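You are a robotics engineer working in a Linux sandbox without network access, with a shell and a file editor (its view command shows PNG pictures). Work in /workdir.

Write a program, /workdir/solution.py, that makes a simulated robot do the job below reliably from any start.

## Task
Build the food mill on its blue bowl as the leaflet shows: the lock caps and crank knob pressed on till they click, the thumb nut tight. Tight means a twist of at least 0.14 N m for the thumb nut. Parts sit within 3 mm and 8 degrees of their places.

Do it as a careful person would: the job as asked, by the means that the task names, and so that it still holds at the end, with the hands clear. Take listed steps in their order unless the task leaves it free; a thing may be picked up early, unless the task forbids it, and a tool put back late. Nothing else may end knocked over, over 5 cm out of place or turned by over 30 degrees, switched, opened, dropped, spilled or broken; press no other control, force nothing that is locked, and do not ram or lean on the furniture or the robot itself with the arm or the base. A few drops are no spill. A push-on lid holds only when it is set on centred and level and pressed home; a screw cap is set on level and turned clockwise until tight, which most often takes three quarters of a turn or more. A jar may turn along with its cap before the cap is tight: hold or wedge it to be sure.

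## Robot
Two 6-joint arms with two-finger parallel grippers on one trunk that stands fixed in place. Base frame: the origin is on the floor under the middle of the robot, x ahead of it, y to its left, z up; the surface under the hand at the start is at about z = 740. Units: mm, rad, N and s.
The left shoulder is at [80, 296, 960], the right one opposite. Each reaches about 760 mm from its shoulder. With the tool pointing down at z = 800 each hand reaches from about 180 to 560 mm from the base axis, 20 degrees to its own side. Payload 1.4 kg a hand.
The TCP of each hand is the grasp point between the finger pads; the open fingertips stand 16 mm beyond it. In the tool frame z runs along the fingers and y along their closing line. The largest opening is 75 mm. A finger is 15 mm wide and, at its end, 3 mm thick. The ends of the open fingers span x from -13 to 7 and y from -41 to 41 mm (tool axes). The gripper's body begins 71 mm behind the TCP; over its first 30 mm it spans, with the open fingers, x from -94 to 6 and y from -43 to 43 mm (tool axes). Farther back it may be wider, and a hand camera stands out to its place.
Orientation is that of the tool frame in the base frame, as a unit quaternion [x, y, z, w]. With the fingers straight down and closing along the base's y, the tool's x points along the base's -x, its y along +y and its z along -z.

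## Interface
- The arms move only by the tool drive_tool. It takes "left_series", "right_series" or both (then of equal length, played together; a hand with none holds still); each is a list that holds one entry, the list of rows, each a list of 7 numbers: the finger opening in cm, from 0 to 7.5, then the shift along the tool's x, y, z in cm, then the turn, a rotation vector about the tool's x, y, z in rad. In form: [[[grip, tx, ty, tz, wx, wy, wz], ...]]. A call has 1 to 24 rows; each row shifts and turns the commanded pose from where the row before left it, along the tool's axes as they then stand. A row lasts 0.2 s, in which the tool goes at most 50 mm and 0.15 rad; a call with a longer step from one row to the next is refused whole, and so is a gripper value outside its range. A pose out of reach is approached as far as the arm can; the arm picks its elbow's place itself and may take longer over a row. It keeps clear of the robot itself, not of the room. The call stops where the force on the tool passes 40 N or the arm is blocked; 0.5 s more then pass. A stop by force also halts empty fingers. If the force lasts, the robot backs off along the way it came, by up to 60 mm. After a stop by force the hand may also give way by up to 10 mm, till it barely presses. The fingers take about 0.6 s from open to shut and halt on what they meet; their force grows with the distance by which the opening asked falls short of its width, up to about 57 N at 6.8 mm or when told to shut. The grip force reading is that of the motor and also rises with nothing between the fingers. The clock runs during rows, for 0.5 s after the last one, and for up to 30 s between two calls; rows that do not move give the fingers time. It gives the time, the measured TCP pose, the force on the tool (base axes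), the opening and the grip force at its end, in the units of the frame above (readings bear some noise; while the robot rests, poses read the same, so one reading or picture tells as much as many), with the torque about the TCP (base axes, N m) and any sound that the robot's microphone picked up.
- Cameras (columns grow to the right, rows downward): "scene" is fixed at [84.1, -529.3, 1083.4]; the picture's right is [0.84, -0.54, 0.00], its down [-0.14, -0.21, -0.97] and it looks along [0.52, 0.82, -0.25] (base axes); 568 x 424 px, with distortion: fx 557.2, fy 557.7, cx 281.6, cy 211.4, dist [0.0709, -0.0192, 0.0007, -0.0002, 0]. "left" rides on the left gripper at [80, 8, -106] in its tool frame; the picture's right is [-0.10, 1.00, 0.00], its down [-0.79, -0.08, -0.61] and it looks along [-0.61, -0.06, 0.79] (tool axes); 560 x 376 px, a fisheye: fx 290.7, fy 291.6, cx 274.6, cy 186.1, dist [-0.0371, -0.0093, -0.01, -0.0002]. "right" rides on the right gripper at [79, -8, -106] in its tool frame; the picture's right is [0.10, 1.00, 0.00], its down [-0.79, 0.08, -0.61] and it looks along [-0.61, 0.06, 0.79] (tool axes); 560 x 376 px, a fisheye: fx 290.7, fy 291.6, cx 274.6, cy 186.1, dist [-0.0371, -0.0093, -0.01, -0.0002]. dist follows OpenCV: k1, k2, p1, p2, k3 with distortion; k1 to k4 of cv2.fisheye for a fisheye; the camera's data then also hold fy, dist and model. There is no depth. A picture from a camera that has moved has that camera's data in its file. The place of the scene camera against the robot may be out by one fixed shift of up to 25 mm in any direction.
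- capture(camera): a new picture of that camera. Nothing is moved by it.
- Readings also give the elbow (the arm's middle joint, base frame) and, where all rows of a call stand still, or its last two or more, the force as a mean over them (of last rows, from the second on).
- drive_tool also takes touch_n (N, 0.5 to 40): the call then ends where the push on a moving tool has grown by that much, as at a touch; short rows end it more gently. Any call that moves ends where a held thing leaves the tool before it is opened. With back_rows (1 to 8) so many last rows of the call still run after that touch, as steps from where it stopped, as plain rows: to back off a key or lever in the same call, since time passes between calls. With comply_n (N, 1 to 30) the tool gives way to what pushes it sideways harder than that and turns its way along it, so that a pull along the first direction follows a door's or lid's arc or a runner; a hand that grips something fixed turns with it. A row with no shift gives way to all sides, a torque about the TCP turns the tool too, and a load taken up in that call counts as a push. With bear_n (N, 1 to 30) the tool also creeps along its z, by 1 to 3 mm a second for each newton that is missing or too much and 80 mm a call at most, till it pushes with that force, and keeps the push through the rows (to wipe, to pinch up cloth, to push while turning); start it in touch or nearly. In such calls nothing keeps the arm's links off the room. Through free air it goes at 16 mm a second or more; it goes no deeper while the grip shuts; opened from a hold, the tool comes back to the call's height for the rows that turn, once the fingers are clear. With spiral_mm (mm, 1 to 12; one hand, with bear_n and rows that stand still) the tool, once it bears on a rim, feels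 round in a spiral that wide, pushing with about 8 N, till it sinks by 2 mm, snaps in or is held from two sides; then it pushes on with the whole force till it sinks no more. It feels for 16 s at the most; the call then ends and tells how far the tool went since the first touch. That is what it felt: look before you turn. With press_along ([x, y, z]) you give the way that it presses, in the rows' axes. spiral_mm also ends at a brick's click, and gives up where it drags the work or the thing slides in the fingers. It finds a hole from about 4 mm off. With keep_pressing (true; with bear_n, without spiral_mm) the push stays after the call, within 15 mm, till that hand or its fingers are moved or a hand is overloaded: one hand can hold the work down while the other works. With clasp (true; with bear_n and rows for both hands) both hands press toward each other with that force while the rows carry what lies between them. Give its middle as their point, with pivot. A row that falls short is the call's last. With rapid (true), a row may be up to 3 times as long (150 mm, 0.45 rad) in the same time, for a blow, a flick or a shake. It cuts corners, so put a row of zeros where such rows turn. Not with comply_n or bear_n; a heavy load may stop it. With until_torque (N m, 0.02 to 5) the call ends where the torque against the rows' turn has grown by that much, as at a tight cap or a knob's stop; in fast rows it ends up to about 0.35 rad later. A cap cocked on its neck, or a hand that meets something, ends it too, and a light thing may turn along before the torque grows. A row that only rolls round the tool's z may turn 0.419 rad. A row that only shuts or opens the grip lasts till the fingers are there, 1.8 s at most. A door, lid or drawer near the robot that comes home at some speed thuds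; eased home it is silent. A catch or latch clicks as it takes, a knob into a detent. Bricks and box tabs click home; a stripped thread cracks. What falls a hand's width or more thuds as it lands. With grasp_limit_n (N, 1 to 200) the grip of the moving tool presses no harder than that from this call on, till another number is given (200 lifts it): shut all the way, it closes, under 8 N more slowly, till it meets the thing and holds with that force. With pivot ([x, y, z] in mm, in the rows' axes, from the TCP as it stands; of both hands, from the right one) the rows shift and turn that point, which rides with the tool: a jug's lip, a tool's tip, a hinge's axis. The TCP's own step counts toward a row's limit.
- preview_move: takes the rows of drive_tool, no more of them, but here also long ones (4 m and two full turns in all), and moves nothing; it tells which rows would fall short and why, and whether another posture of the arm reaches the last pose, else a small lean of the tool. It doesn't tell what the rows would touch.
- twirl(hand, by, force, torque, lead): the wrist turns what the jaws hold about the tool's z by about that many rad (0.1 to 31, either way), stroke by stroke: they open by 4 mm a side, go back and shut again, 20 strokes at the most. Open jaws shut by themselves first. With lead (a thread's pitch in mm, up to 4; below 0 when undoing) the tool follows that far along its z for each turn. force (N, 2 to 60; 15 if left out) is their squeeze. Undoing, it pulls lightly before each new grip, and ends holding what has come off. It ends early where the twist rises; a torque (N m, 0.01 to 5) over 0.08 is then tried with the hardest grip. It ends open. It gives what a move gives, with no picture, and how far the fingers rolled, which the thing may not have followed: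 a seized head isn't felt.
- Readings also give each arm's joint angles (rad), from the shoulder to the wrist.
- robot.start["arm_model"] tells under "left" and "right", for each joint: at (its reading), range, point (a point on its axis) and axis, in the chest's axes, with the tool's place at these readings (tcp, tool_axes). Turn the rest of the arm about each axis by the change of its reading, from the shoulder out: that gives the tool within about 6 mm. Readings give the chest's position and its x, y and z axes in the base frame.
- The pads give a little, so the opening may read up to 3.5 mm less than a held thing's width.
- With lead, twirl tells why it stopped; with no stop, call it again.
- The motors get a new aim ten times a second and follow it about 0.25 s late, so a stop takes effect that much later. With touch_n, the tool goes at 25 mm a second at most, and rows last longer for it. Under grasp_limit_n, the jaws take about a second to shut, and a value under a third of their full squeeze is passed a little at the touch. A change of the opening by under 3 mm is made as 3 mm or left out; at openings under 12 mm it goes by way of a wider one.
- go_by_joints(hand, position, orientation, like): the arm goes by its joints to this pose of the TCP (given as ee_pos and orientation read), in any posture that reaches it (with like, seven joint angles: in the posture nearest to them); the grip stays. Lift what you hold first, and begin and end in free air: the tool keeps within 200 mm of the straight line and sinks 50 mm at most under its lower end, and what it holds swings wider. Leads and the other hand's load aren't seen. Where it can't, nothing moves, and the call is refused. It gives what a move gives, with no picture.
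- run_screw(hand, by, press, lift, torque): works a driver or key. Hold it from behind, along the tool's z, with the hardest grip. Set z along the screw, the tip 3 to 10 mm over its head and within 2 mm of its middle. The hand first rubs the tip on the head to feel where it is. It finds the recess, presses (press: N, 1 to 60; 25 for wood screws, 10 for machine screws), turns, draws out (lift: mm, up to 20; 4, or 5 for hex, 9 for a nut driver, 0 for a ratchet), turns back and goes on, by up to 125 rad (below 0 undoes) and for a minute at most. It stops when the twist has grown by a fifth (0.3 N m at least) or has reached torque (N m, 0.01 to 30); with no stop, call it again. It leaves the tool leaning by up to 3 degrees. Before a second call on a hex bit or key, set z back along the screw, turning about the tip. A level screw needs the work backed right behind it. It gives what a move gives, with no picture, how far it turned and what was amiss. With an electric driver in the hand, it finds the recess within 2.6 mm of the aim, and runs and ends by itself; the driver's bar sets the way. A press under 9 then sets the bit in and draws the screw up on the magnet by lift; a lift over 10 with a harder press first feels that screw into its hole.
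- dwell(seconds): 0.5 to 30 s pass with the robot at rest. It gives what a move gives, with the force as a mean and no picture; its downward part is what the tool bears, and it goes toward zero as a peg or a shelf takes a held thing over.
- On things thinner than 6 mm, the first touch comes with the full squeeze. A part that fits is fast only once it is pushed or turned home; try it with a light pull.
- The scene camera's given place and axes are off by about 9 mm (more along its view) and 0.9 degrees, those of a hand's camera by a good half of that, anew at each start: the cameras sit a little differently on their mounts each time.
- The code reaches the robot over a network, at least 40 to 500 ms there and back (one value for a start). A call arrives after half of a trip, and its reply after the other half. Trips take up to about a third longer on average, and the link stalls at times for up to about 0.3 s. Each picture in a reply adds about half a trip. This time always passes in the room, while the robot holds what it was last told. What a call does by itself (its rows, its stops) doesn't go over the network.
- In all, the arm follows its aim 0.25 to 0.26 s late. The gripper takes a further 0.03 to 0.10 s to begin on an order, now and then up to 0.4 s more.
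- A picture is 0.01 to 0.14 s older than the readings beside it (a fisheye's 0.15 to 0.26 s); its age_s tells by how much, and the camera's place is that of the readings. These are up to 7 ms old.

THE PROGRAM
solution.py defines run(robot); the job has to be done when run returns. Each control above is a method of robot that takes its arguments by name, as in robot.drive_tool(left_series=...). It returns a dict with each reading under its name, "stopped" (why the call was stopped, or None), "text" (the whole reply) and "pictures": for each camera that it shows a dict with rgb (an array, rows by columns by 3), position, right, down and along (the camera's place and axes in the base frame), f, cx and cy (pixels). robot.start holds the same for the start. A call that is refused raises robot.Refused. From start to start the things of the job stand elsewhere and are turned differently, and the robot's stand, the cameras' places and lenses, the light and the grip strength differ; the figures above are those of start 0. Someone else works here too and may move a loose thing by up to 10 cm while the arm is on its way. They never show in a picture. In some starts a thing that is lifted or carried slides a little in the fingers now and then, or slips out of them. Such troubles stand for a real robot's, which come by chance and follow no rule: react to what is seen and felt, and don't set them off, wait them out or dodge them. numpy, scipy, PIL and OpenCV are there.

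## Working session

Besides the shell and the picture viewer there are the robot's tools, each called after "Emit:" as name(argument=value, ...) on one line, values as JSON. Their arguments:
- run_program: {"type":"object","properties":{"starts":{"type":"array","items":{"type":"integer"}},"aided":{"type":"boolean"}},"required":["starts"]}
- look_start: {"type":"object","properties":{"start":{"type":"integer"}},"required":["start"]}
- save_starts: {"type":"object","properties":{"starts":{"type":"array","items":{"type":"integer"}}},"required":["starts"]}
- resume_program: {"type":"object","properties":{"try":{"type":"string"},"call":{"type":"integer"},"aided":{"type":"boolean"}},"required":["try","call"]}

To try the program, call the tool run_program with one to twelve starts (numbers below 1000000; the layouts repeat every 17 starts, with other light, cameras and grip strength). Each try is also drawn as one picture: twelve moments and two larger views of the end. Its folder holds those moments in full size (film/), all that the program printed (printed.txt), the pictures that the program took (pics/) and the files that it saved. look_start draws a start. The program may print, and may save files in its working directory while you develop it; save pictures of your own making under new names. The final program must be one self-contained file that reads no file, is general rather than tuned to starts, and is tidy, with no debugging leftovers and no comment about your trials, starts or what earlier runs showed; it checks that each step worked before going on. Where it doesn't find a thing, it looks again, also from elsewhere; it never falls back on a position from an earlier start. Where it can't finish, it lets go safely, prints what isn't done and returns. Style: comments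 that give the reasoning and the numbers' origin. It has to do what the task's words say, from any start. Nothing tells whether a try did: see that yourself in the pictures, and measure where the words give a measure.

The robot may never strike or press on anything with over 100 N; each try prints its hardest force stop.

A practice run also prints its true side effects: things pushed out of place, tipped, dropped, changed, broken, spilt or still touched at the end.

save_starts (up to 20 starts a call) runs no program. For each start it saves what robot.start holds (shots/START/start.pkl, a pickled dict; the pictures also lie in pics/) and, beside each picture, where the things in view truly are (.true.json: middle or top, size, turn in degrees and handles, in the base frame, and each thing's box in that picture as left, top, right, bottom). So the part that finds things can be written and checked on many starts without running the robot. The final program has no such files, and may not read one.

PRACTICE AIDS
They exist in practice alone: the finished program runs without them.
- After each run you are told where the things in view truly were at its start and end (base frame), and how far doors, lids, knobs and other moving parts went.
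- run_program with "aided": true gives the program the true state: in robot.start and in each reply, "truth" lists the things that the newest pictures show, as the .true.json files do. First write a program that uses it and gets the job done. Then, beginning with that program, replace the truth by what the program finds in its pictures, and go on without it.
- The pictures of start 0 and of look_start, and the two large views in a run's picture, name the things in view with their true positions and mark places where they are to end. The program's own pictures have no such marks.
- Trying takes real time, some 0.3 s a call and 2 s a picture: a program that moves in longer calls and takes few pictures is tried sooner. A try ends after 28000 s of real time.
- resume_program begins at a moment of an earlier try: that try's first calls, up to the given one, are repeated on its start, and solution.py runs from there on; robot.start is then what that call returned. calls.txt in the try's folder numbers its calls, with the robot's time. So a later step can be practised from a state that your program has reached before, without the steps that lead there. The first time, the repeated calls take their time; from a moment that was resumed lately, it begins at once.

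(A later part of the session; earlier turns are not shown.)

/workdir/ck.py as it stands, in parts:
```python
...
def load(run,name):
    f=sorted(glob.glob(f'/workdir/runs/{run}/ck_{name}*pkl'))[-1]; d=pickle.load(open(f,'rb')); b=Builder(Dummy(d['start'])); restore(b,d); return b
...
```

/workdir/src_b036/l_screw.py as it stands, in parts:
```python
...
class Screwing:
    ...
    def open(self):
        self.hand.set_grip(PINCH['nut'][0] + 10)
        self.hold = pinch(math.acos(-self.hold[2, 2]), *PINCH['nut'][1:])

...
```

```bash
cd /workdir; cat src/a_math.py src/b_solids.py src/c_parts.py src/d_sight.py
```

```text
import itertools
import math

import cv2
import numpy as np
from scipy import ndimage
from scipy.linalg import block_diag
from scipy.spatial import ConvexHull

# ----------------------------------------------------------------------------------------------
# Frames. Lengths are mm and angles rad; a pose is a 4x4 matrix; a twist is (shift, turn).
# ----------------------------------------------------------------------------------------------

DEG = math.pi / 180
TABLE = 740.0                       # given height of the table; it also fixes the estimate's z
UP = np.array([0.0, 0.0, 1.0])
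EYE3 = np.eye(3)
FREE = math.inf


def rot(turn):
    return cv2.Rodrigues(np.asarray(turn, float).reshape(3, 1))[0]


def turn_of(R):
    """Rotation vector of a rotation matrix."""
    w = np.array([R[2, 1] - R[1, 2], R[0, 2] - R[2, 0], R[1, 0] - R[0, 1]]) / 2
    sine, cosine = math.sqrt(w @ w), (R[0, 0] + R[1, 1] + R[2, 2] - 1) / 2
    if cosine < -0.9:
        return cv2.Rodrigues(np.ascontiguousarray(R))[0].ravel()
    return w * (math.atan2(sine, cosine) / sine) if sine > 1e-12 else w


def rot_x(a):
    return rot((a, 0, 0))


def rot_y(a):
    return rot((0, a, 0))


def rot_z(a):
    return rot((0, 0, a))


def quaternion_matrix(q):
    v, w = np.asarray(q[:3], float), q[3]
    return rot(unit(v) * 2 * math.atan2(norm(v), w))


def norm(v):
    return np.linalg.norm(v, axis=-1)


def unit(v):
    v = np.asarray(v, float)
    return v / np.maximum(norm(v), 1e-12)[..., None]


def cross(a, b):
    return np.array([a[1] * b[2] - a[2] * b[1], a[2] * b[0] - a[0] * b[2], a[0] * b[1] - a[1] * b[0]])


def skew(v):
    return np.array([[0, -v[2], v[1]], [v[2], 0, -v[0]], [-v[1], v[0], 0]])


def wrap(a, period=2 * math.pi):
    return (a + period / 2) % period - period / 2


def frame(R=EYE3, p=(0, 0, 0)):
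    T = np.eye(4)
    T[:3, :3], T[:3, 3] = R, p
    return T


def shift(x=0.0, y=0.0, z=0.0):
    return frame(EYE3, (x, y, z))


def raised(T, by):
    return shift(z=by) @ T


def turning(point, a):
    """A turn about the vertical through a point."""
    return frame(rot_z(a), point - rot_z(a) @ point)


def inv(T):
    return frame(T[:3, :3].T, -T[:3, :3].T @ T[:3, 3])


def apply(T, X):
    return np.asarray(X, float) @ T[:3, :3].T + T[:3, 3]


def pose_of(twist):
    return frame(rot(twist[3:]), twist[:3])


def twist_of(T):
    return np.concatenate([T[:3, 3], turn_of(T[:3, :3])])


def adjoint(T):
    """Carries a twist given in frame T into T's parent frame."""
    A = np.zeros((6, 6))
    A[:3, :3] = A[3:, 3:] = T[:3, :3]
    A[:3, 3:] = skew(T[:3, 3]) @ T[:3, :3]
    return A


def yaw_of(T):
    return math.atan2(T[1, 0], T[0, 0])


def tilt_of(T):
    return math.acos(min(1.0, max(-1.0, T[2, 2])))


def angle_between(a, b):
    return math.acos(min(1.0, max(-1.0, float(unit(a) @ unit(b)))))


def spreads(mm, degrees):
    """Standard deviations of a twist from one value or three for each of its halves."""
    return np.concatenate([np.ones(3) * mm, np.ones(3) * degrees * DEG])


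# ----------------------------------------------------------------------------------------------
# Solids. Each can list the edges that an eye may see, tell which rays it blocks, and give the
# distance of points from it. So one model serves both for seeing and for keeping clear.
# ----------------------------------------------------------------------------------------------

def sample_line(a, b, gap):
    """Evenly spaced points on a segment, with their tangents."""
    a, b = np.asarray(a, float), np.asarray(b, float)
    n = max(1, int(round(norm(b - a) / gap)))
    return a + ((np.arange(n) + 0.5) / n)[:, None] * (b - a), np.tile(unit(b - a), (n, 1))


def sample_circle(x, y, z, r, gap):
    n = int(np.clip(2 * math.pi * r / gap, 12, 96))
    a = np.arange(n) * 2 * math.pi / n
    return (np.column_stack([x + r * np.cos(a), y + r * np.sin(a), np.full(n, z)]),
            np.column_stack([-np.sin(a), np.cos(a), np.zeros(n)]))


class Lathe:
    """A closed (radius, height) profile turned about a vertical axis."""

    def __init__(self, profile, at=(0, 0), soft=()):
        self.corners = np.array(profile, float)
        self.at = np.array([at[0], at[1], 0.0])
        self.soft = soft            # corners that show no edge
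        a, b = self.corners, np.roll(self.corners, -1, 0)
        off_axis = a[:, 0] + b[:, 0] > 0
        self.a, self.b = a[off_axis], b[off_axis]

    def hull_points(self):
        return np.vstack([sample_circle(*self.at[:2], z, r, 1e3)[0] for r, z in self.corners])

    def edges(self, eye, gap):
        found = [sample_circle(*self.at[:2], z, r, gap) for i, (r, z) in enumerate(self.corners)
                 if r > 0 and i not in self.soft]
        e = eye - self.at
        bearing, away = math.atan2(e[1], e[0]), max(math.hypot(e[0], e[1]), 1e-6)
        for (r0, z0), (r1, z1) in zip(self.a, self.b):
            if z1 - z0 < 1.5:
                continue
            # An outer wall's outline runs where the line of sight grazes its cone.
            cosine = (r0 + (e[2] - z0) * (r1 - r0) / (z1 - z0)) / away
            if abs(cosine) < 1:
                for a in (bearing + math.acos(cosine), bearing - math.acos(cosine)):
                    ray = np.array([math.cos(a), math.sin(a), 0])
                    found.append(sample_line(self.at + r0 * ray + z0 * UP, self.at + r1 * ray + z1 * UP, gap))
        return found

    def blocks(self, origin, direction, length):
        ox, oy, oz = (origin - self.at).T[:, :, None]
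        dx, dy, dz = direction.T[:, :, None]
        (r0, z0), (r1, z1) = self.a.T, self.b.T
        flat, far = z0 == z1, length[:, None]
        near = 0.4                  # so that a point isn't hidden by its own surface
        with np.errstate(all='ignore'):
            t = (z0[flat] - oz) / dz
            r = np.hypot(ox + t * dx, oy + t * dy)
            hit = ((t > near) & (t < far) & ((r - r0[flat]) * (r - r1[flat]) < 0)).any(1)
            r0, z0, r1, z1 = r0[~flat], z0[~flat], r1[~flat], z1[~flat]
            slope = (r1 - r0) / (z1 - z0)
            m, n = r0 + slope * (oz - z0), slope * dz
            a, b, c = dx * dx + dy * dy - n * n, ox * dx + oy * dy - m * n, ox * ox + oy * oy - m * m
            # A ray that only grazes (chord under 0.8 mm) belongs to the outline.
            root = np.sqrt(np.where(b * b - a * c > (near * a) ** 2, b * b - a * c, np.nan))
            for t in ((root - b) / a, (-root - b) / a):
                z = oz + t * dz
                hit |= ((t > near) & (t < far) & ((z - z0) * (z - z1) < 0)).any(1)
        return hit

    def distance(self, X):
        X = X - self.at
        p = np.column_stack([np.hypot(X[:, 0], X[:, 1]), X[:, 2]])[:, None]
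        side, to = self.b - self.a, p - self.a
        t = np.clip((to * side).sum(2) / (side * side).sum(1), 0, 1)
        d = norm(to - t[..., None] * side).min(1)
        with np.errstate(all='ignore'):
            level = to[..., 1] / side[:, 1]
            crossings = (((self.a[:, 1] > p[..., 1]) != (self.b[:, 1] > p[..., 1]))
                         & (level * side[:, 0] > to[..., 0])).sum(1)
        return np.where(crossings % 2 == 1, -d, d)


class Hull:
    """The convex hull of some points; its visible edges are given as segments and circles."""

    def __init__(self, points, lines=(), circles=(), grow=0.0):
        self.points, self.lines, self.circles = np.array(points, float), lines, circles
        planes = ConvexHull(self.points).equations
        planes = planes[np.unique(planes.round(5), axis=0, return_index=True)[1]]
        self.normals, self.offsets = planes[:, :3], grow - planes[:, 3]

    def hull_points(self):
        return self.points

    def edges(self, eye, gap):
        return ([sample_line(a, b, gap) for a, b in self.lines]
                + [sample_circle(*circle, gap) for circle in self.circles])

    def blocks(self, origin, direction, length):
        rate = direction @ self.normals.T
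        rate[np.abs(rate) < 1e-9] = 1e-9
        t = (self.offsets + 1e-6 - origin @ self.normals.T) / rate
        enters = np.maximum(np.where(rate < 0, t, -np.inf).max(1), 0)
        return np.minimum(np.where(rate > 0, t, np.inf).min(1), length) > enters + 0.4

    def distance(self, X):
        """Exact in front of a face, too small (so on the safe side) off a corner."""
        return (X @ self.normals.T - self.offsets).max(1)


def prism(outline, z0, z1, holes=(), seams=()):
    """A convex outline drawn up from z0 to z1. Seams are sides that merge into another solid."""
    lines = []
    for i, a in enumerate(outline):
        b = outline[(i + 1) % len(outline)]
        if i not in seams:
            lines += [((*a, z0), (*b, z0)), ((*a, z1), (*b, z1))]
            if (i - 1) % len(outline) not in seams:
                lines.append(((*a, z0), (*a, z1)))
    return Hull([(*a, z) for a in outline for z in (z0, z1)], lines, [(x, 0, z1, r) for x, r in holes])


def bar(x0, x1, half, z0, z1, holes=(), seams=()):
    """A box along x; its sides 1 and 3 are the ends at x1 and x0."""
    return prism([(x0, -half), (x1, -half), (x1, half), (x0, half)], z0, z1, holes, seams)


def rod(r, z0, z1, at=(0, 0), soft=()):
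    return Lathe([(0, z0), (r, z0), (r, z1), (0, z1)], at, soft)


def tube(bore, r, z0, z1):
    return Lathe([(bore, z0), (r, z0), (r, z1), (bore, z1)])


class Shape:
    """A union of solids."""

    def __init__(self, *solids):
        self.solids = solids
        self.points = np.vstack([s.hull_points() for s in solids])
        self.cloud = np.vstack([self.points] + [X for s in solids for X, _ in s.edges(UP, 20.0)])
        low, high = self.points.min(0), self.points.max(0)
        self.middle, self.height = (low + high) / 2, high[2]
        self.radius = norm(self.points - self.middle).max()
        self.spread = norm(self.points[:, :2] - self.middle[:2]).max()

    def edges(self, eye, gap):
        found = [e for s in self.solids for e in s.edges(eye, gap)]
        return np.vstack([e[0] for e in found]), np.vstack([e[1] for e in found])

    def hides(self, X, eye):
        """Which of the points X the shape hides from the eye (all in the shape's frame)."""
        length = norm(eye - X)
        direction = (eye - X) / length[:, None]
        along = np.clip(((self.middle - X) * direction).sum(1), 0, length)
        near = np.flatnonzero(norm(X + along[:, None] * direction - self.middle) < self.radius + 2)
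        hidden = np.zeros(len(X), bool)
        for solid in self.solids:
            if len(near):
                hit = solid.blocks(X[near], direction[near], length[near])
                hidden[near[hit]] = True
                near = near[~hit]
        return hidden

    def clearance(self, X, enough):
        """Least distance of the points X from the shape, up to 'enough'."""
        X = X[norm(X - self.middle) < self.radius + enough]
        return min([enough] + [s.distance(X).min() for s in self.solids]) if len(X) else enough


# ----------------------------------------------------------------------------------------------
# Models of the parts and of the gripper, measured from close pictures. A part's origin is the
# middle of its foot as it stands in the finished mill, with z up along its bore.
# ----------------------------------------------------------------------------------------------

POST_X, PIN_X = 73.0, 48.0          # the hopper's posts and the crank's pin, from the mill's axis


def ear(side):
    """One of the hopper's two ears, with its post."""
    outline = [(side * 62, -13), (side * 85, -13), (side * 85, 13), (side * 62, 13)]
    return prism(outline, 64.3, 70, seams=(3,)), rod(4, 70, 92.2, (side * POST_X, 0), soft=(1,))


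def blade(start, pieces=5):
    """One of the rotor's two blades, as flat pieces: it curls up by 16 mm over 143 degrees."""
    def corner(i, r, under=0):
        a = start + (143 * i / pieces - 2) * DEG
        return r * math.cos(a), r * math.sin(a), 0.2 + 16.2 * (i / pieces) ** 2.3 - under

    return [Hull([corner(k, r, under) for k in (i, i + 1) for r in (9, 36.5) for under in (0, 0.2)],
                 [(corner(i, 36.5), corner(i + 1, 36.5))]
                 + [(corner(k, 11), corner(k, 36.5)) for k in (i, i + 1) if k in (0, pieces)])
            for i in range(pieces)]


SHAPES = {
    'bowl': Shape(Lathe([(0, 0), (48, 0), (62.8, 33.3), (62.8, 62), (57.6, 62), (57.6, 33.7), (45, 9), (0, 9)])),
    'hopper': Shape(Lathe([(32, 0), (42, 0), (42, 18), (53.5, 18), (53.5, 11), (56, 11), (56, 18), (64, 18), (64, 21),
                           (43.5, 21), (62.5, 69.1), (59, 69.1), (38.7, 12), (38.7, 3), (32, 3)], soft=(2, 3, 4, 6, 9)),
                    *ear(1), *ear(-1)),
    'disc': Shape(Lathe([(0, 0), (38, 0), (38, 2.4), (5.9, 2.4), (5.9, 28.5), (0, 28.5)], soft=(3,))),
    'rotor': Shape(Lathe([(0, 0), (10.5, 0), (10.5, 34), (5.5, 34), (5.5, 78), (4.5, 78), (4.5, 87.5), (2.9, 87.5),
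                          (2.9, 99), (0, 99)], soft=(1, 3, 5, 7)), *blade(0), *blade(math.pi)),
    'spring': Shape(Lathe([(6, 0), (7.6, 0), (7.6, 19.8), (6, 19.8)], soft=(0, 3))),
    'collar': Shape(tube(6.5, 10.9, 0, 10)),
    'bridge': Shape(bar(-84.3, 84.3, 11, 0, 10.1, holes=[(0, 6.2), (POST_X, 4.5), (-POST_X, 4.5)])),
    'cap': Shape(rod(8.25, 0, 16.4)),
    'crank': Shape(tube(4.8, 10.9, 0, 10), bar(9, PIN_X - 5, 6.9, 0, 6.2, seams=(1, 3)),
                   rod(8.9, 0, 6.3, (PIN_X, 0)), rod(4, 6.3, 26, (PIN_X, 0), soft=(1,))),
    'nut': Shape(Lathe([(0, 0), (7.4, 0), (7.4, 13.3), (13.4, 13.3), (13.4, 21.6), (0, 21.6)])),
    'knob': Shape(Lathe([(5.2, 0), (11, 0), (11, 31.3), (0, 31.3), (0, 21), (5.2, 21)], soft=(5,))),
}


# The ways a part may rest, as tilt and roll in degrees: first as it is laid out, then as it may
# land when dropped. The large parts are too steady to tip over.
UPRIGHT, ON_SIDE = (0, 0), (90, 0)
RESTS = {'spring': [UPRIGHT, ON_SIDE], 'collar': [UPRIGHT, ON_SIDE], 'cap': [UPRIGHT, ON_SIDE],
         'knob': [ON_SIDE, UPRIGHT], 'nut': [UPRIGHT, (65, 0), ON_SIDE, (180, 0)],
         'bridge': [UPRIGHT, (90, 90)], 'crank': [UPRIGHT, (90, 87.6), (90, -87.6)]}


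def resting(name, tilt=0.0, roll=0.0):
    """Pose of a part that touches z = 0 with its middle over the origin: rolled about its axis,
    then tilted toward +x."""
    R = rot_y(tilt) @ rot_z(roll)
    T = frame(R, -R @ SHAPES[name].middle)
    return raised(T, -apply(T, SHAPES[name].points)[:, 2].min())


def rests(name):
    return [resting(name, tilt * DEG, roll * DEG) for tilt, roll in RESTS.get(name, [UPRIGHT])]


def attitude(pose):
    return tilt_of(pose), math.atan2(pose[2, 1], -pose[2, 0])


def fallen(pose):
    return tilt_of(pose) > 40 * DEG


def slanted(pose):
    """Neither upright nor upside down."""
    return abs(pose[2, 2]) < 0.975


def landed(name, pose, tilt=None):
    """The pose on the table under this one, with the given tilt or else the next one it can fall to."""
    now, roll = attitude(pose)
    if tilt is None:
        tilt = max(t for t in (0, 65, 90, 180) if t < now / DEG + 10) * DEG
    heading = yaw_of(pose @ frame(rot_z(-roll) @ rot_y(-now)))
    return frame(rot_z(heading), (*apply(pose, SHAPES[name].middle)[:2], TABLE)) @ resting(name, tilt, roll)


# A finger in the tool's frame, from its inner face outward. Sections: (z, back x, thickness).
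FINGER_FRONT = 6.5
FINGER_SECTIONS = [(16, -5.7, 2.65), (-10.3, -30, 7.1), (-40, -62, 19.3), (-56, -94, 26)]


def finger_shape(side):
    corners = [[(x, side * y, z) for x in (FINGER_FRONT, back) for y in (0, thick)]
               for z, back, thick in FINGER_SECTIONS]
    # Grown by 1 mm, so that no edge is looked for right beside the finger's own.
    return Shape(*(Hull(a + b, grow=1.0) for a, b in zip(corners, corners[1:])))


def finger_cloud(side):
    """Points along a finger's four long edges, 3 mm apart near its tip."""
    z = -np.concatenate([np.arange(-16, 10, 3), np.arange(10, 57, 5.75)])
    depth, back, thick = np.array(FINGER_SECTIONS).T
    back, thick = np.interp(-z, -depth, back), np.interp(-z, -depth, thick)
    return np.vstack([np.column_stack([back + (FINGER_FRONT - back) * k, side * y, z])
                      for k in (0, 0.5, 1) for y in (0 * z, thick)])


FINGERS = {side: finger_shape(side) for side in (1, -1)}
FINGER_CLOUDS = {side: finger_cloud(side) for side in (1, -1)}
PALM = Shape(Hull(list(itertools.product((-94, 7), (-50, 50), (-56, -100))), grow=1.0))
PALM_CLOUD = np.array([(x, y, -58) for x in np.linspace(-94, 7, 9) for y in np.linspace(-45, 45, 9)])
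# Balls (centres, radius) about the camera with its rod, and about the motor and the wrist.
HAND_BALLS = [(np.array([(80, -10, -106), (80, 10, -106), (90, 0, -120), (45, 0, -115)]), 24.0),
              (np.array([(-43, 0, -105), (-43, 0, -140), (-43, 0, -175)]), 45.0)]
BODY = Shape(Hull(list(itertools.product((6, 114), (-34, 34), (-82, -144)))),
             Hull(list(itertools.product((-90, 4), (-46, 46), (-100, -220)))))


def gripper_shapes(T, opening):
    return [(FINGERS[s], T @ shift(y=s * opening / 2)) for s in (1, -1)] + [(PALM, T)]


def gripper_cloud(opening):
    return np.vstack([FINGER_CLOUDS[s] + (0, s * opening / 2, 0) for s in (1, -1)] + [PALM_CLOUD])


class FingerOutline:
    """The open fingers' outline as their own camera sees it: the outer edge, the tip, and the
    inner face's back edge."""

    middle, radius = np.array([0.0, 0.0, -10.0]), 45.0

    def __init__(self, opening):
        self.half = opening / 2

    def edges(self, eye, gap):
        outer = [(FINGER_FRONT, 2.95, 14), (FINGER_FRONT, 7.1, -10.3), (FINGER_FRONT, 22.2, -47)]
        inner = [(-8.6, 0, 13), (-13.4, 0, 8), (-19.7, 0, 0), (-25.8, 0, -10), (-32.2, 0, -20)]
        tip = [(FINGER_FRONT, 0.8, 16), (FINGER_FRONT, 2.0, 16)]
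        found = []
        for line, step in ((outer, 2.0), (inner, 2.0), (tip, 0.4)):
            for side in (1, -1):
                X = (np.array(line) + (0, self.half, 0)) * (1, side, 1)
                found += [sample_line(a, b, step) for a, b in zip(X, X[1:])]
        return np.vstack([e[0] for e in found]), np.vstack([e[1] for e in found])

    def hides(self, X, eye):
        return np.zeros(len(X), bool)


# ----------------------------------------------------------------------------------------------
# Seeing. A thing's pose is measured by laying its model's edges over those of a picture.
# ----------------------------------------------------------------------------------------------

class View:
    """One picture of a hand's fisheye, with the states that both arms had when it was taken."""

    BINS = 8                        # edge directions told apart in the coarse search

    def __init__(self, picture, hand, states):
        self.hand, self.states = hand, states
        self.rgb = picture['rgb']
        self.focal = np.array([picture['f'], picture['fy']])
        self.centre = np.array([picture['cx'], picture['cy']])
        self.k = np.array(picture['dist'])
        self.size = np.array(self.rgb.shape[1::-1])
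        # The lens blurs light, not grey values: edges lie unbiased only in the squared picture.
        self.light = cv2.GaussianBlur((self.rgb.astype(np.float32) / 255) ** 2, (0, 0), 0.6)
        steps = norm(np.diff(self.light[20:200:3, 120:440], axis=1))
        self.grain = float(np.median(steps / (self.light[20:200:3, 121:440].mean(2) + 0.02)))
        self.strength, self.tints = None, {}

    def pixel(self, x):
        """Pixels of points in the camera's frame (OpenCV's fisheye model)."""
        r = np.maximum(np.hypot(x[..., 0], x[..., 1]), 1e-9)
        angle = np.arctan2(r, x[..., 2])
        return x[..., :2] * (angle * self.stretch(angle) / r)[..., None] * self.focal + self.centre

    def stretch(self, angle):
        t, k = np.minimum(angle, 1.25) ** 2, self.k
        return 1 + t * (k[0] + t * (k[1] + t * (k[2] + t * k[3])))

    def ray(self, uv):
        m = (np.asarray(uv, float) - self.centre) / self.focal
        r = angle = np.maximum(norm(m), 1e-9)
        for _ in range(8):
            angle = r / self.stretch(angle)
        return np.concatenate([m * (np.sin(angle) / r)[..., None], np.cos(angle)[..., None]], -1)

    def inside(self, uv):
        """Within the frame and short of the fisheye's dark rim."""
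        return ((uv > 4) & (uv < self.size - 5)).all(-1) & (norm(uv - self.centre) < 268)

    def sample(self, image, uv):
        """Interpolated values at an array (rows, columns, 2) of pixels."""
        return cv2.remap(image, uv.astype(np.float32), None, cv2.INTER_LINEAR, borderMode=cv2.BORDER_REPLICATE)

    def linearise(self, T, X):
        """Pixels of a thing's points X, and their change with a twist in the thing's frame."""
        x = apply(T, X)
        uv = self.pixel(x)
        slide = np.stack([self.pixel(x + 0.01 * T[:3, i]) - uv for i in range(3)], -1) / 0.01
        return uv, np.concatenate([slide, np.cross(X[:, None], slide)], -1)

    def edge_score(self, uv, normals):
        """Mean edge strength (0 to 1) across the normals, for many placings uv of some points."""
        if self.strength is None:
            smooth = cv2.GaussianBlur(np.log(self.light + 0.02), (0, 0), 1.0)
            gx, gy = cv2.Sobel(smooth, -1, 1, 0, scale=1 / 8), cv2.Sobel(smooth, -1, 0, 1, scale=1 / 8)
            xx, xy, yy = (gx * gx).sum(2), (gx * gy).sum(2), (gy * gy).sum(2)
            a = np.arange(self.BINS) * math.pi / self.BINS
            g = np.sqrt(np.maximum([c * c * xx + 2 * c * s * xy + s * s * yy
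                                    for c, s in zip(np.cos(a).tolist(), np.sin(a).tolist())], 0))
            g = np.maximum(g - np.roll(g, self.BINS // 2, 0) - 0.3 * self.grain, 0)
            self.strength = g / (g + 0.12)
        bins = np.round(np.arctan2(normals[:, 1], normals[:, 0]) * self.BINS / math.pi).astype(int) % self.BINS
        uv = np.clip(uv + 0.5, 0, self.size - 1).astype(int)
        return self.strength[bins, uv[..., 1], uv[..., 0]].mean(-1)

    def nearest_edges(self, uv, normals, reach):
        """For each point, how far along its normal the likeliest edge lies, and its weight."""
        steps = np.arange(-reach - 1, reach + 1.01, 0.5)
        across = uv[:, None] + steps[None, :, None] * normals[:, None]
        along = (normals[:, ::-1] * (1.1, -1.1))[:, None]
        profile = sum(self.sample(self.light, across + k * along) for k in (-1, 0, 1)) / 3
        slope, level = norm(profile[:, 2:] - profile[:, :-2]), profile[:, 1:-1].mean(2) + 0.02
        peak = (slope[:, 1:-1] >= slope[:, :-2]) & (slope[:, 1:-1] > slope[:, 2:])
        merit = peak * np.sqrt(slope / level)[:, 1:-1] * np.exp(-0.5 * (steps[2:-2] / (0.6 * reach)) ** 2)
        i, j = np.arange(len(uv)), merit.argmax(1) + 1
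        a, b, c = slope[i, j - 1], slope[i, j], slope[i, j + 1]
        offset = steps[1:-1][j] + 0.25 * (a - c) / np.minimum(a - 2 * b + c, -1e-9)
        weight = np.clip((b / level[i, j] - 1.3 * self.grain - 0.01) / (0.08 + self.grain), 0, 1)
        weight *= merit.max(1) > 0
        return np.where(weight > 0, offset, 0), weight


class Fit:
    """A shape laid over a picture. 'pose' is in the camera's frame; 'screens' lists the shapes
    that may hide it, with their poses in that frame."""

    def __init__(self, view, shape, pose, screens):
        self.view, self.shape, self.pose, self.screens = view, shape, pose, screens
        self.match = self.seen = 0.0
        self.information, self.pull = np.zeros((6, 6)), np.zeros(6)
        self.trace()

    def trace(self):
        """Lists the edge points that the camera should see, about 3 pixels apart."""
        view, T = self.view, self.pose
        eye = inv(T)[:3, 3]
        self.scale = norm(eye - self.shape.middle) / view.focal[0]          # mm a pixel
        X, tangents = self.shape.edges(eye, max(3 * self.scale, self.shape.radius / 22))
        own = np.flatnonzero(~self.shape.hides(X, eye))
        keep = own[view.inside(view.pixel(apply(T, X[own])))]
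        for shape, pose in self.screens:
            into = inv(pose)
            keep = keep[~shape.hides(apply(into @ T, X[keep]), into[:3, 3])]
        self.X, self.tangents, self.seen = X[keep], tangents[keep], len(keep) / max(len(own), 1)

    def project(self):
        uv, J = self.view.linearise(self.pose, self.X)
        along = unit(np.einsum('nij,nj->ni', J[..., :3], self.tangents))
        return uv, along[:, ::-1] * (1, -1), J

    def search(self, spread):
        """Moves to the best overlap within three deviations: first over a grid of shifts in
        the picture, then over random draws of all the other freedoms."""
        uv, normals, J = (a[::len(self.X) // 120 + 1] for a in self.project())
        to_pixels = J.mean(0)
        wander = to_pixels @ spread @ to_pixels.T + 0.01 * np.eye(2)
        gain = spread @ to_pixels.T @ np.linalg.inv(wander)
        far = np.minimum(3.2 * np.sqrt(np.diag(wander)), 90)
        stride = max(1.2, math.sqrt(far.prod()) / 40)
        grid = np.stack(np.meshgrid(*(np.arange(-(f // stride), f // stride + 1) * stride for f in far)), -1)
        twists = grid.reshape(-1, 2) @ gain.T
        values, vectors = np.linalg.eigh(spread - gain @ wander @ gain.T + gain @ gain.T)
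        root = vectors * np.sqrt(np.maximum(values, 0))
        firmness = np.linalg.inv(spread)
        rng = np.random.default_rng(0)
        for shrink in (1.2, 0.6, 0.3, 0.0):
            placed = uv + (twists @ J.reshape(-1, 6).T).reshape(len(twists), -1, 2)
            score = self.view.edge_score(placed, normals) - 0.006 * (twists @ firmness * twists).sum(1)
            best = twists[np.argsort(-score)[:6]]
            twists = np.vstack([best, np.repeat(best, 80, 0) + shrink * rng.normal(size=(80 * len(best), 6)) @ root.T])
        self.pose = self.pose @ pose_of(best[0])
        self.trace()

    def refine(self, spread):
        """Fits the pose to the edges, given its covariance beforehand. 'match' becomes the
        share of the model's edge points that lie on an edge of the picture."""
        if len(self.X) < 10:
            return self
        start, firmness = self.pose, np.linalg.inv(spread)
        _, normals, J = self.project()
        J = np.einsum('ni,nij->nj', normals, J)
        unsure = math.sqrt((J @ spread * J).sum(1).mean())
        if unsure > 1.3:
            self.search(spread)
        for reach in (3.5, 2.5, 2.0, 2.0) if unsure > 0.7 else (2.5, 2.0):
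            if len(self.X) < 10:
                return self
            uv, normals, J = self.project()
            J = np.einsum('ni,nij->nj', normals, J)
            offset, weight = self.view.nearest_edges(uv, normals, reach)
            # Two edges side by side blur into one, which lies between them.
            apart = uv[:, None] - uv
            sideways = np.abs((apart * normals[:, None]).sum(2))
            twins = ((norm(apart) < 4) & (sideways > 0.9) & (sideways < 2.8)
                     & (np.abs(normals @ normals.T) > 0.9)).any(1)
            before, step = twist_of(inv(start) @ self.pose), np.zeros(6)
            for _ in range(4):
                miss = J @ step - offset
                w = weight * np.where(twins, 0.3, 1) / (1 + (miss / (reach / 4)) ** 2) / 0.45 ** 2
                self.information = J.T @ (J * w[:, None])
                step = np.linalg.solve(self.information + firmness, J.T @ (w * offset) - firmness @ before)
            miss = J @ step - offset
            self.pose, self.pull = self.pose @ pose_of(step), J.T @ (w * miss)
            self.match = float((np.minimum(2 * weight, 1) * (np.abs(miss) < np.where(twins, 1.4, 0.9))).mean())
            if reach > 2:
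                self.trace()
        return self

    def evidence(self):
        """The pose, and the curvature and slope of the fit's cost there."""
        blunt = np.linalg.inv(np.eye(6) + self.information @ self.floor())
        return self.pose, blunt @ self.information, blunt @ self.pull

    def floor(self):
        """Covariance of what no number of points averages out (blur, shading, the model's own
        errors): 0.15 pixel sideways, and 0.2 pixel on the thing's size and turn."""
        sight = self.shape.middle - inv(self.pose)[:3, 3]
        share = 0.2 * self.scale / self.shape.radius
        F = np.diag([(0.15 * self.scale) ** 2] * 3 + [(1.5 * share) ** 2] * 3)
        F[:3, :3] += share ** 2 * np.outer(sight, sight)
        A = adjoint(shift(*self.shape.middle))
        return A @ F @ A.T
```

```bash
cd /workdir; cat > t86.py <<'EOF'
import pickle,numpy as np
R=pickle.load(open('tw0.pkl','rb'))+pickle.load(open('tw1.pkl','rb'))
print(len(R))
for lo,hi in ((0,.7),(.7,.8),(.8,.85),(.85,.88),(.88,.9),(.9,.93),(.93,.96)):
  for true in('cap','spring'):
    x=np.array([w[3] for r in R if r[1]==true and r[3]>.66 for w in r[4] if lo<=w[0]<hi])
    if len(x): print(lo,hi,true,len(x),np.percentile(x,[0,5,50,95,100]).round(2))
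def stat(W,kind):
    W=[w for w in W if w[0]<.93]
    if not W: return None
    if kind=='med': return np.median([w[3] for w in W])
    if kind=='obl': return min(W)[3]
    if kind=='w': return np.average([w[3] for w in W],weights=[.93-w[0] for w in W])
    if kind=='w2': return np.average([w[3] for w in W],weights=[(1-w[0]**2)/w[1]**2 for w in W])
    if kind=='min': return min(w[3] for w in W)
for kind in('med','obl','w','w2','min'):
    for true in('cap','spring'):
        x=sorted((round(stat(r[4],kind),2),r[0],r[2]) for r in R if r[1]==true and r[3]>.66 and stat(r[4],kind) is not None)
        print(kind,true,len(x),x[-4:] if true=='cap' else x[:4])
print([(r[0],r[1],r[2],round(r[3],2),np.round(r[4],2).tolist()) for r in R if stat(r[4],'med') is None and r[3]>.66])
EOF
python t86.py
```

```text
288
0 0.7 cap 268 [-1.75 -1.7  -1.57 -1.34 -1.07]
0 0.7 spring 104 [-0.99 -0.96 -0.74 -0.56 -0.49]
0.7 0.8 cap 191 [-1.76 -1.7  -1.54 -1.3  -1.12]
0.7 0.8 spring 39 [-1.   -0.97 -0.79 -0.64 -0.56]
0.8 0.85 cap 96 [-1.83 -1.64 -1.48 -1.3  -1.23]
0.8 0.85 spring 49 [-1.08 -1.06 -0.8  -0.57 -0.53]
0.85 0.88 cap 71 [-1.52 -1.47 -1.33 -1.16 -0.99]
0.85 0.88 spring 39 [-1.21 -1.17 -0.86 -0.71 -0.7 ]
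0.88 0.9 cap 34 [-1.47 -1.44 -1.3  -1.15 -1.1 ]
0.88 0.9 spring 24 [-1.19 -1.17 -0.82 -0.61 -0.6 ]
0.9 0.93 cap 52 [-1.31 -1.29 -1.16 -0.93 -0.77]
0.9 0.93 spring 21 [-0.89 -0.88 -0.71 -0.53 -0.48]
0.93 0.96 cap 60 [-1.2  -1.18 -1.06 -0.74 -0.65]
0.93 0.96 spring 10 [-0.8  -0.79 -0.73 -0.52 -0.52]
med cap 191 [(np.float64(-1.2), '040_start78', 'spring'), (np.float64(-1.18), '036_start49', 'spring'), (np.float64(-1.18), '037_start64', 'spring'), (np.float64(-1.17), '028_start34', 'spring')]
med spring 95 [(np.float64(-1.19), '028_start36', 'spring'), (np.float64(-1.11), '028_start36', 'cap'), (np.float64(-1.06), '036_start53', 'spring'), (np.float64(-1.0), '028_start34', 'cap')]
obl cap 191 [(-1.27, '036_start46', 'spring'), (-1.24, '036_start53', 'spring'), (-1.24, '037_start64', 'spring'), (-1.17, '036_start49', 'spring')]
obl spring 95 [(-1.19, '028_start36', 'spring'), (-1.11, '028_start36', 'cap'), (-1.06, '036_start53', 'spring'), (-1.0, '028_start34', 'cap')]
w cap 191 [(np.float64(-1.29), '028_start37', 'spring'), (np.float64(-1.25), '036_start53', 'spring'), (np.float64(-1.23), '037_start64', 'spring'), (np.float64(-1.19), '036_start49', 'spring')]
w spring 95 [(np.float64(-1.19), '028_start36', 'spring'), (np.float64(-1.11), '028_start36', 'cap'), (np.float64(-1.06), '036_start53', 'spring'), (np.float64(-1.0), '028_start34', 'cap')]
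w2 cap 191 [(np.float64(-1.28), '040_start78', 'spring'), (np.float64(-1.26), '036_start53', 'spring'), (np.float64(-1.19), '036_start49', 'spring'), (np.float64(-1.18), '037_start64', 'spring')]
w2 spring 95 [(np.float64(-1.19), '028_start36', 'spring'), (np.float64(-1.11), '028_start36', 'cap'), (np.float64(-1.06), '036_start53', 'spring'), (np.float64(-1.0), '028_start34', 'cap')]
min cap 191 [(-1.32, '028_start37', 'spring'), (-1.28, '036_start53', 'spring'), (-1.24, '037_start64', 'spring'), (-1.23, '036_start49', 'spring')]
min spring 95 [(-1.21, '040_start71', 'cap'), (-1.19, '028_start36', 'spring'), (-1.17, '028_start37', 'cap'), (-1.17, '028_start37', 'spring')]
[]
```

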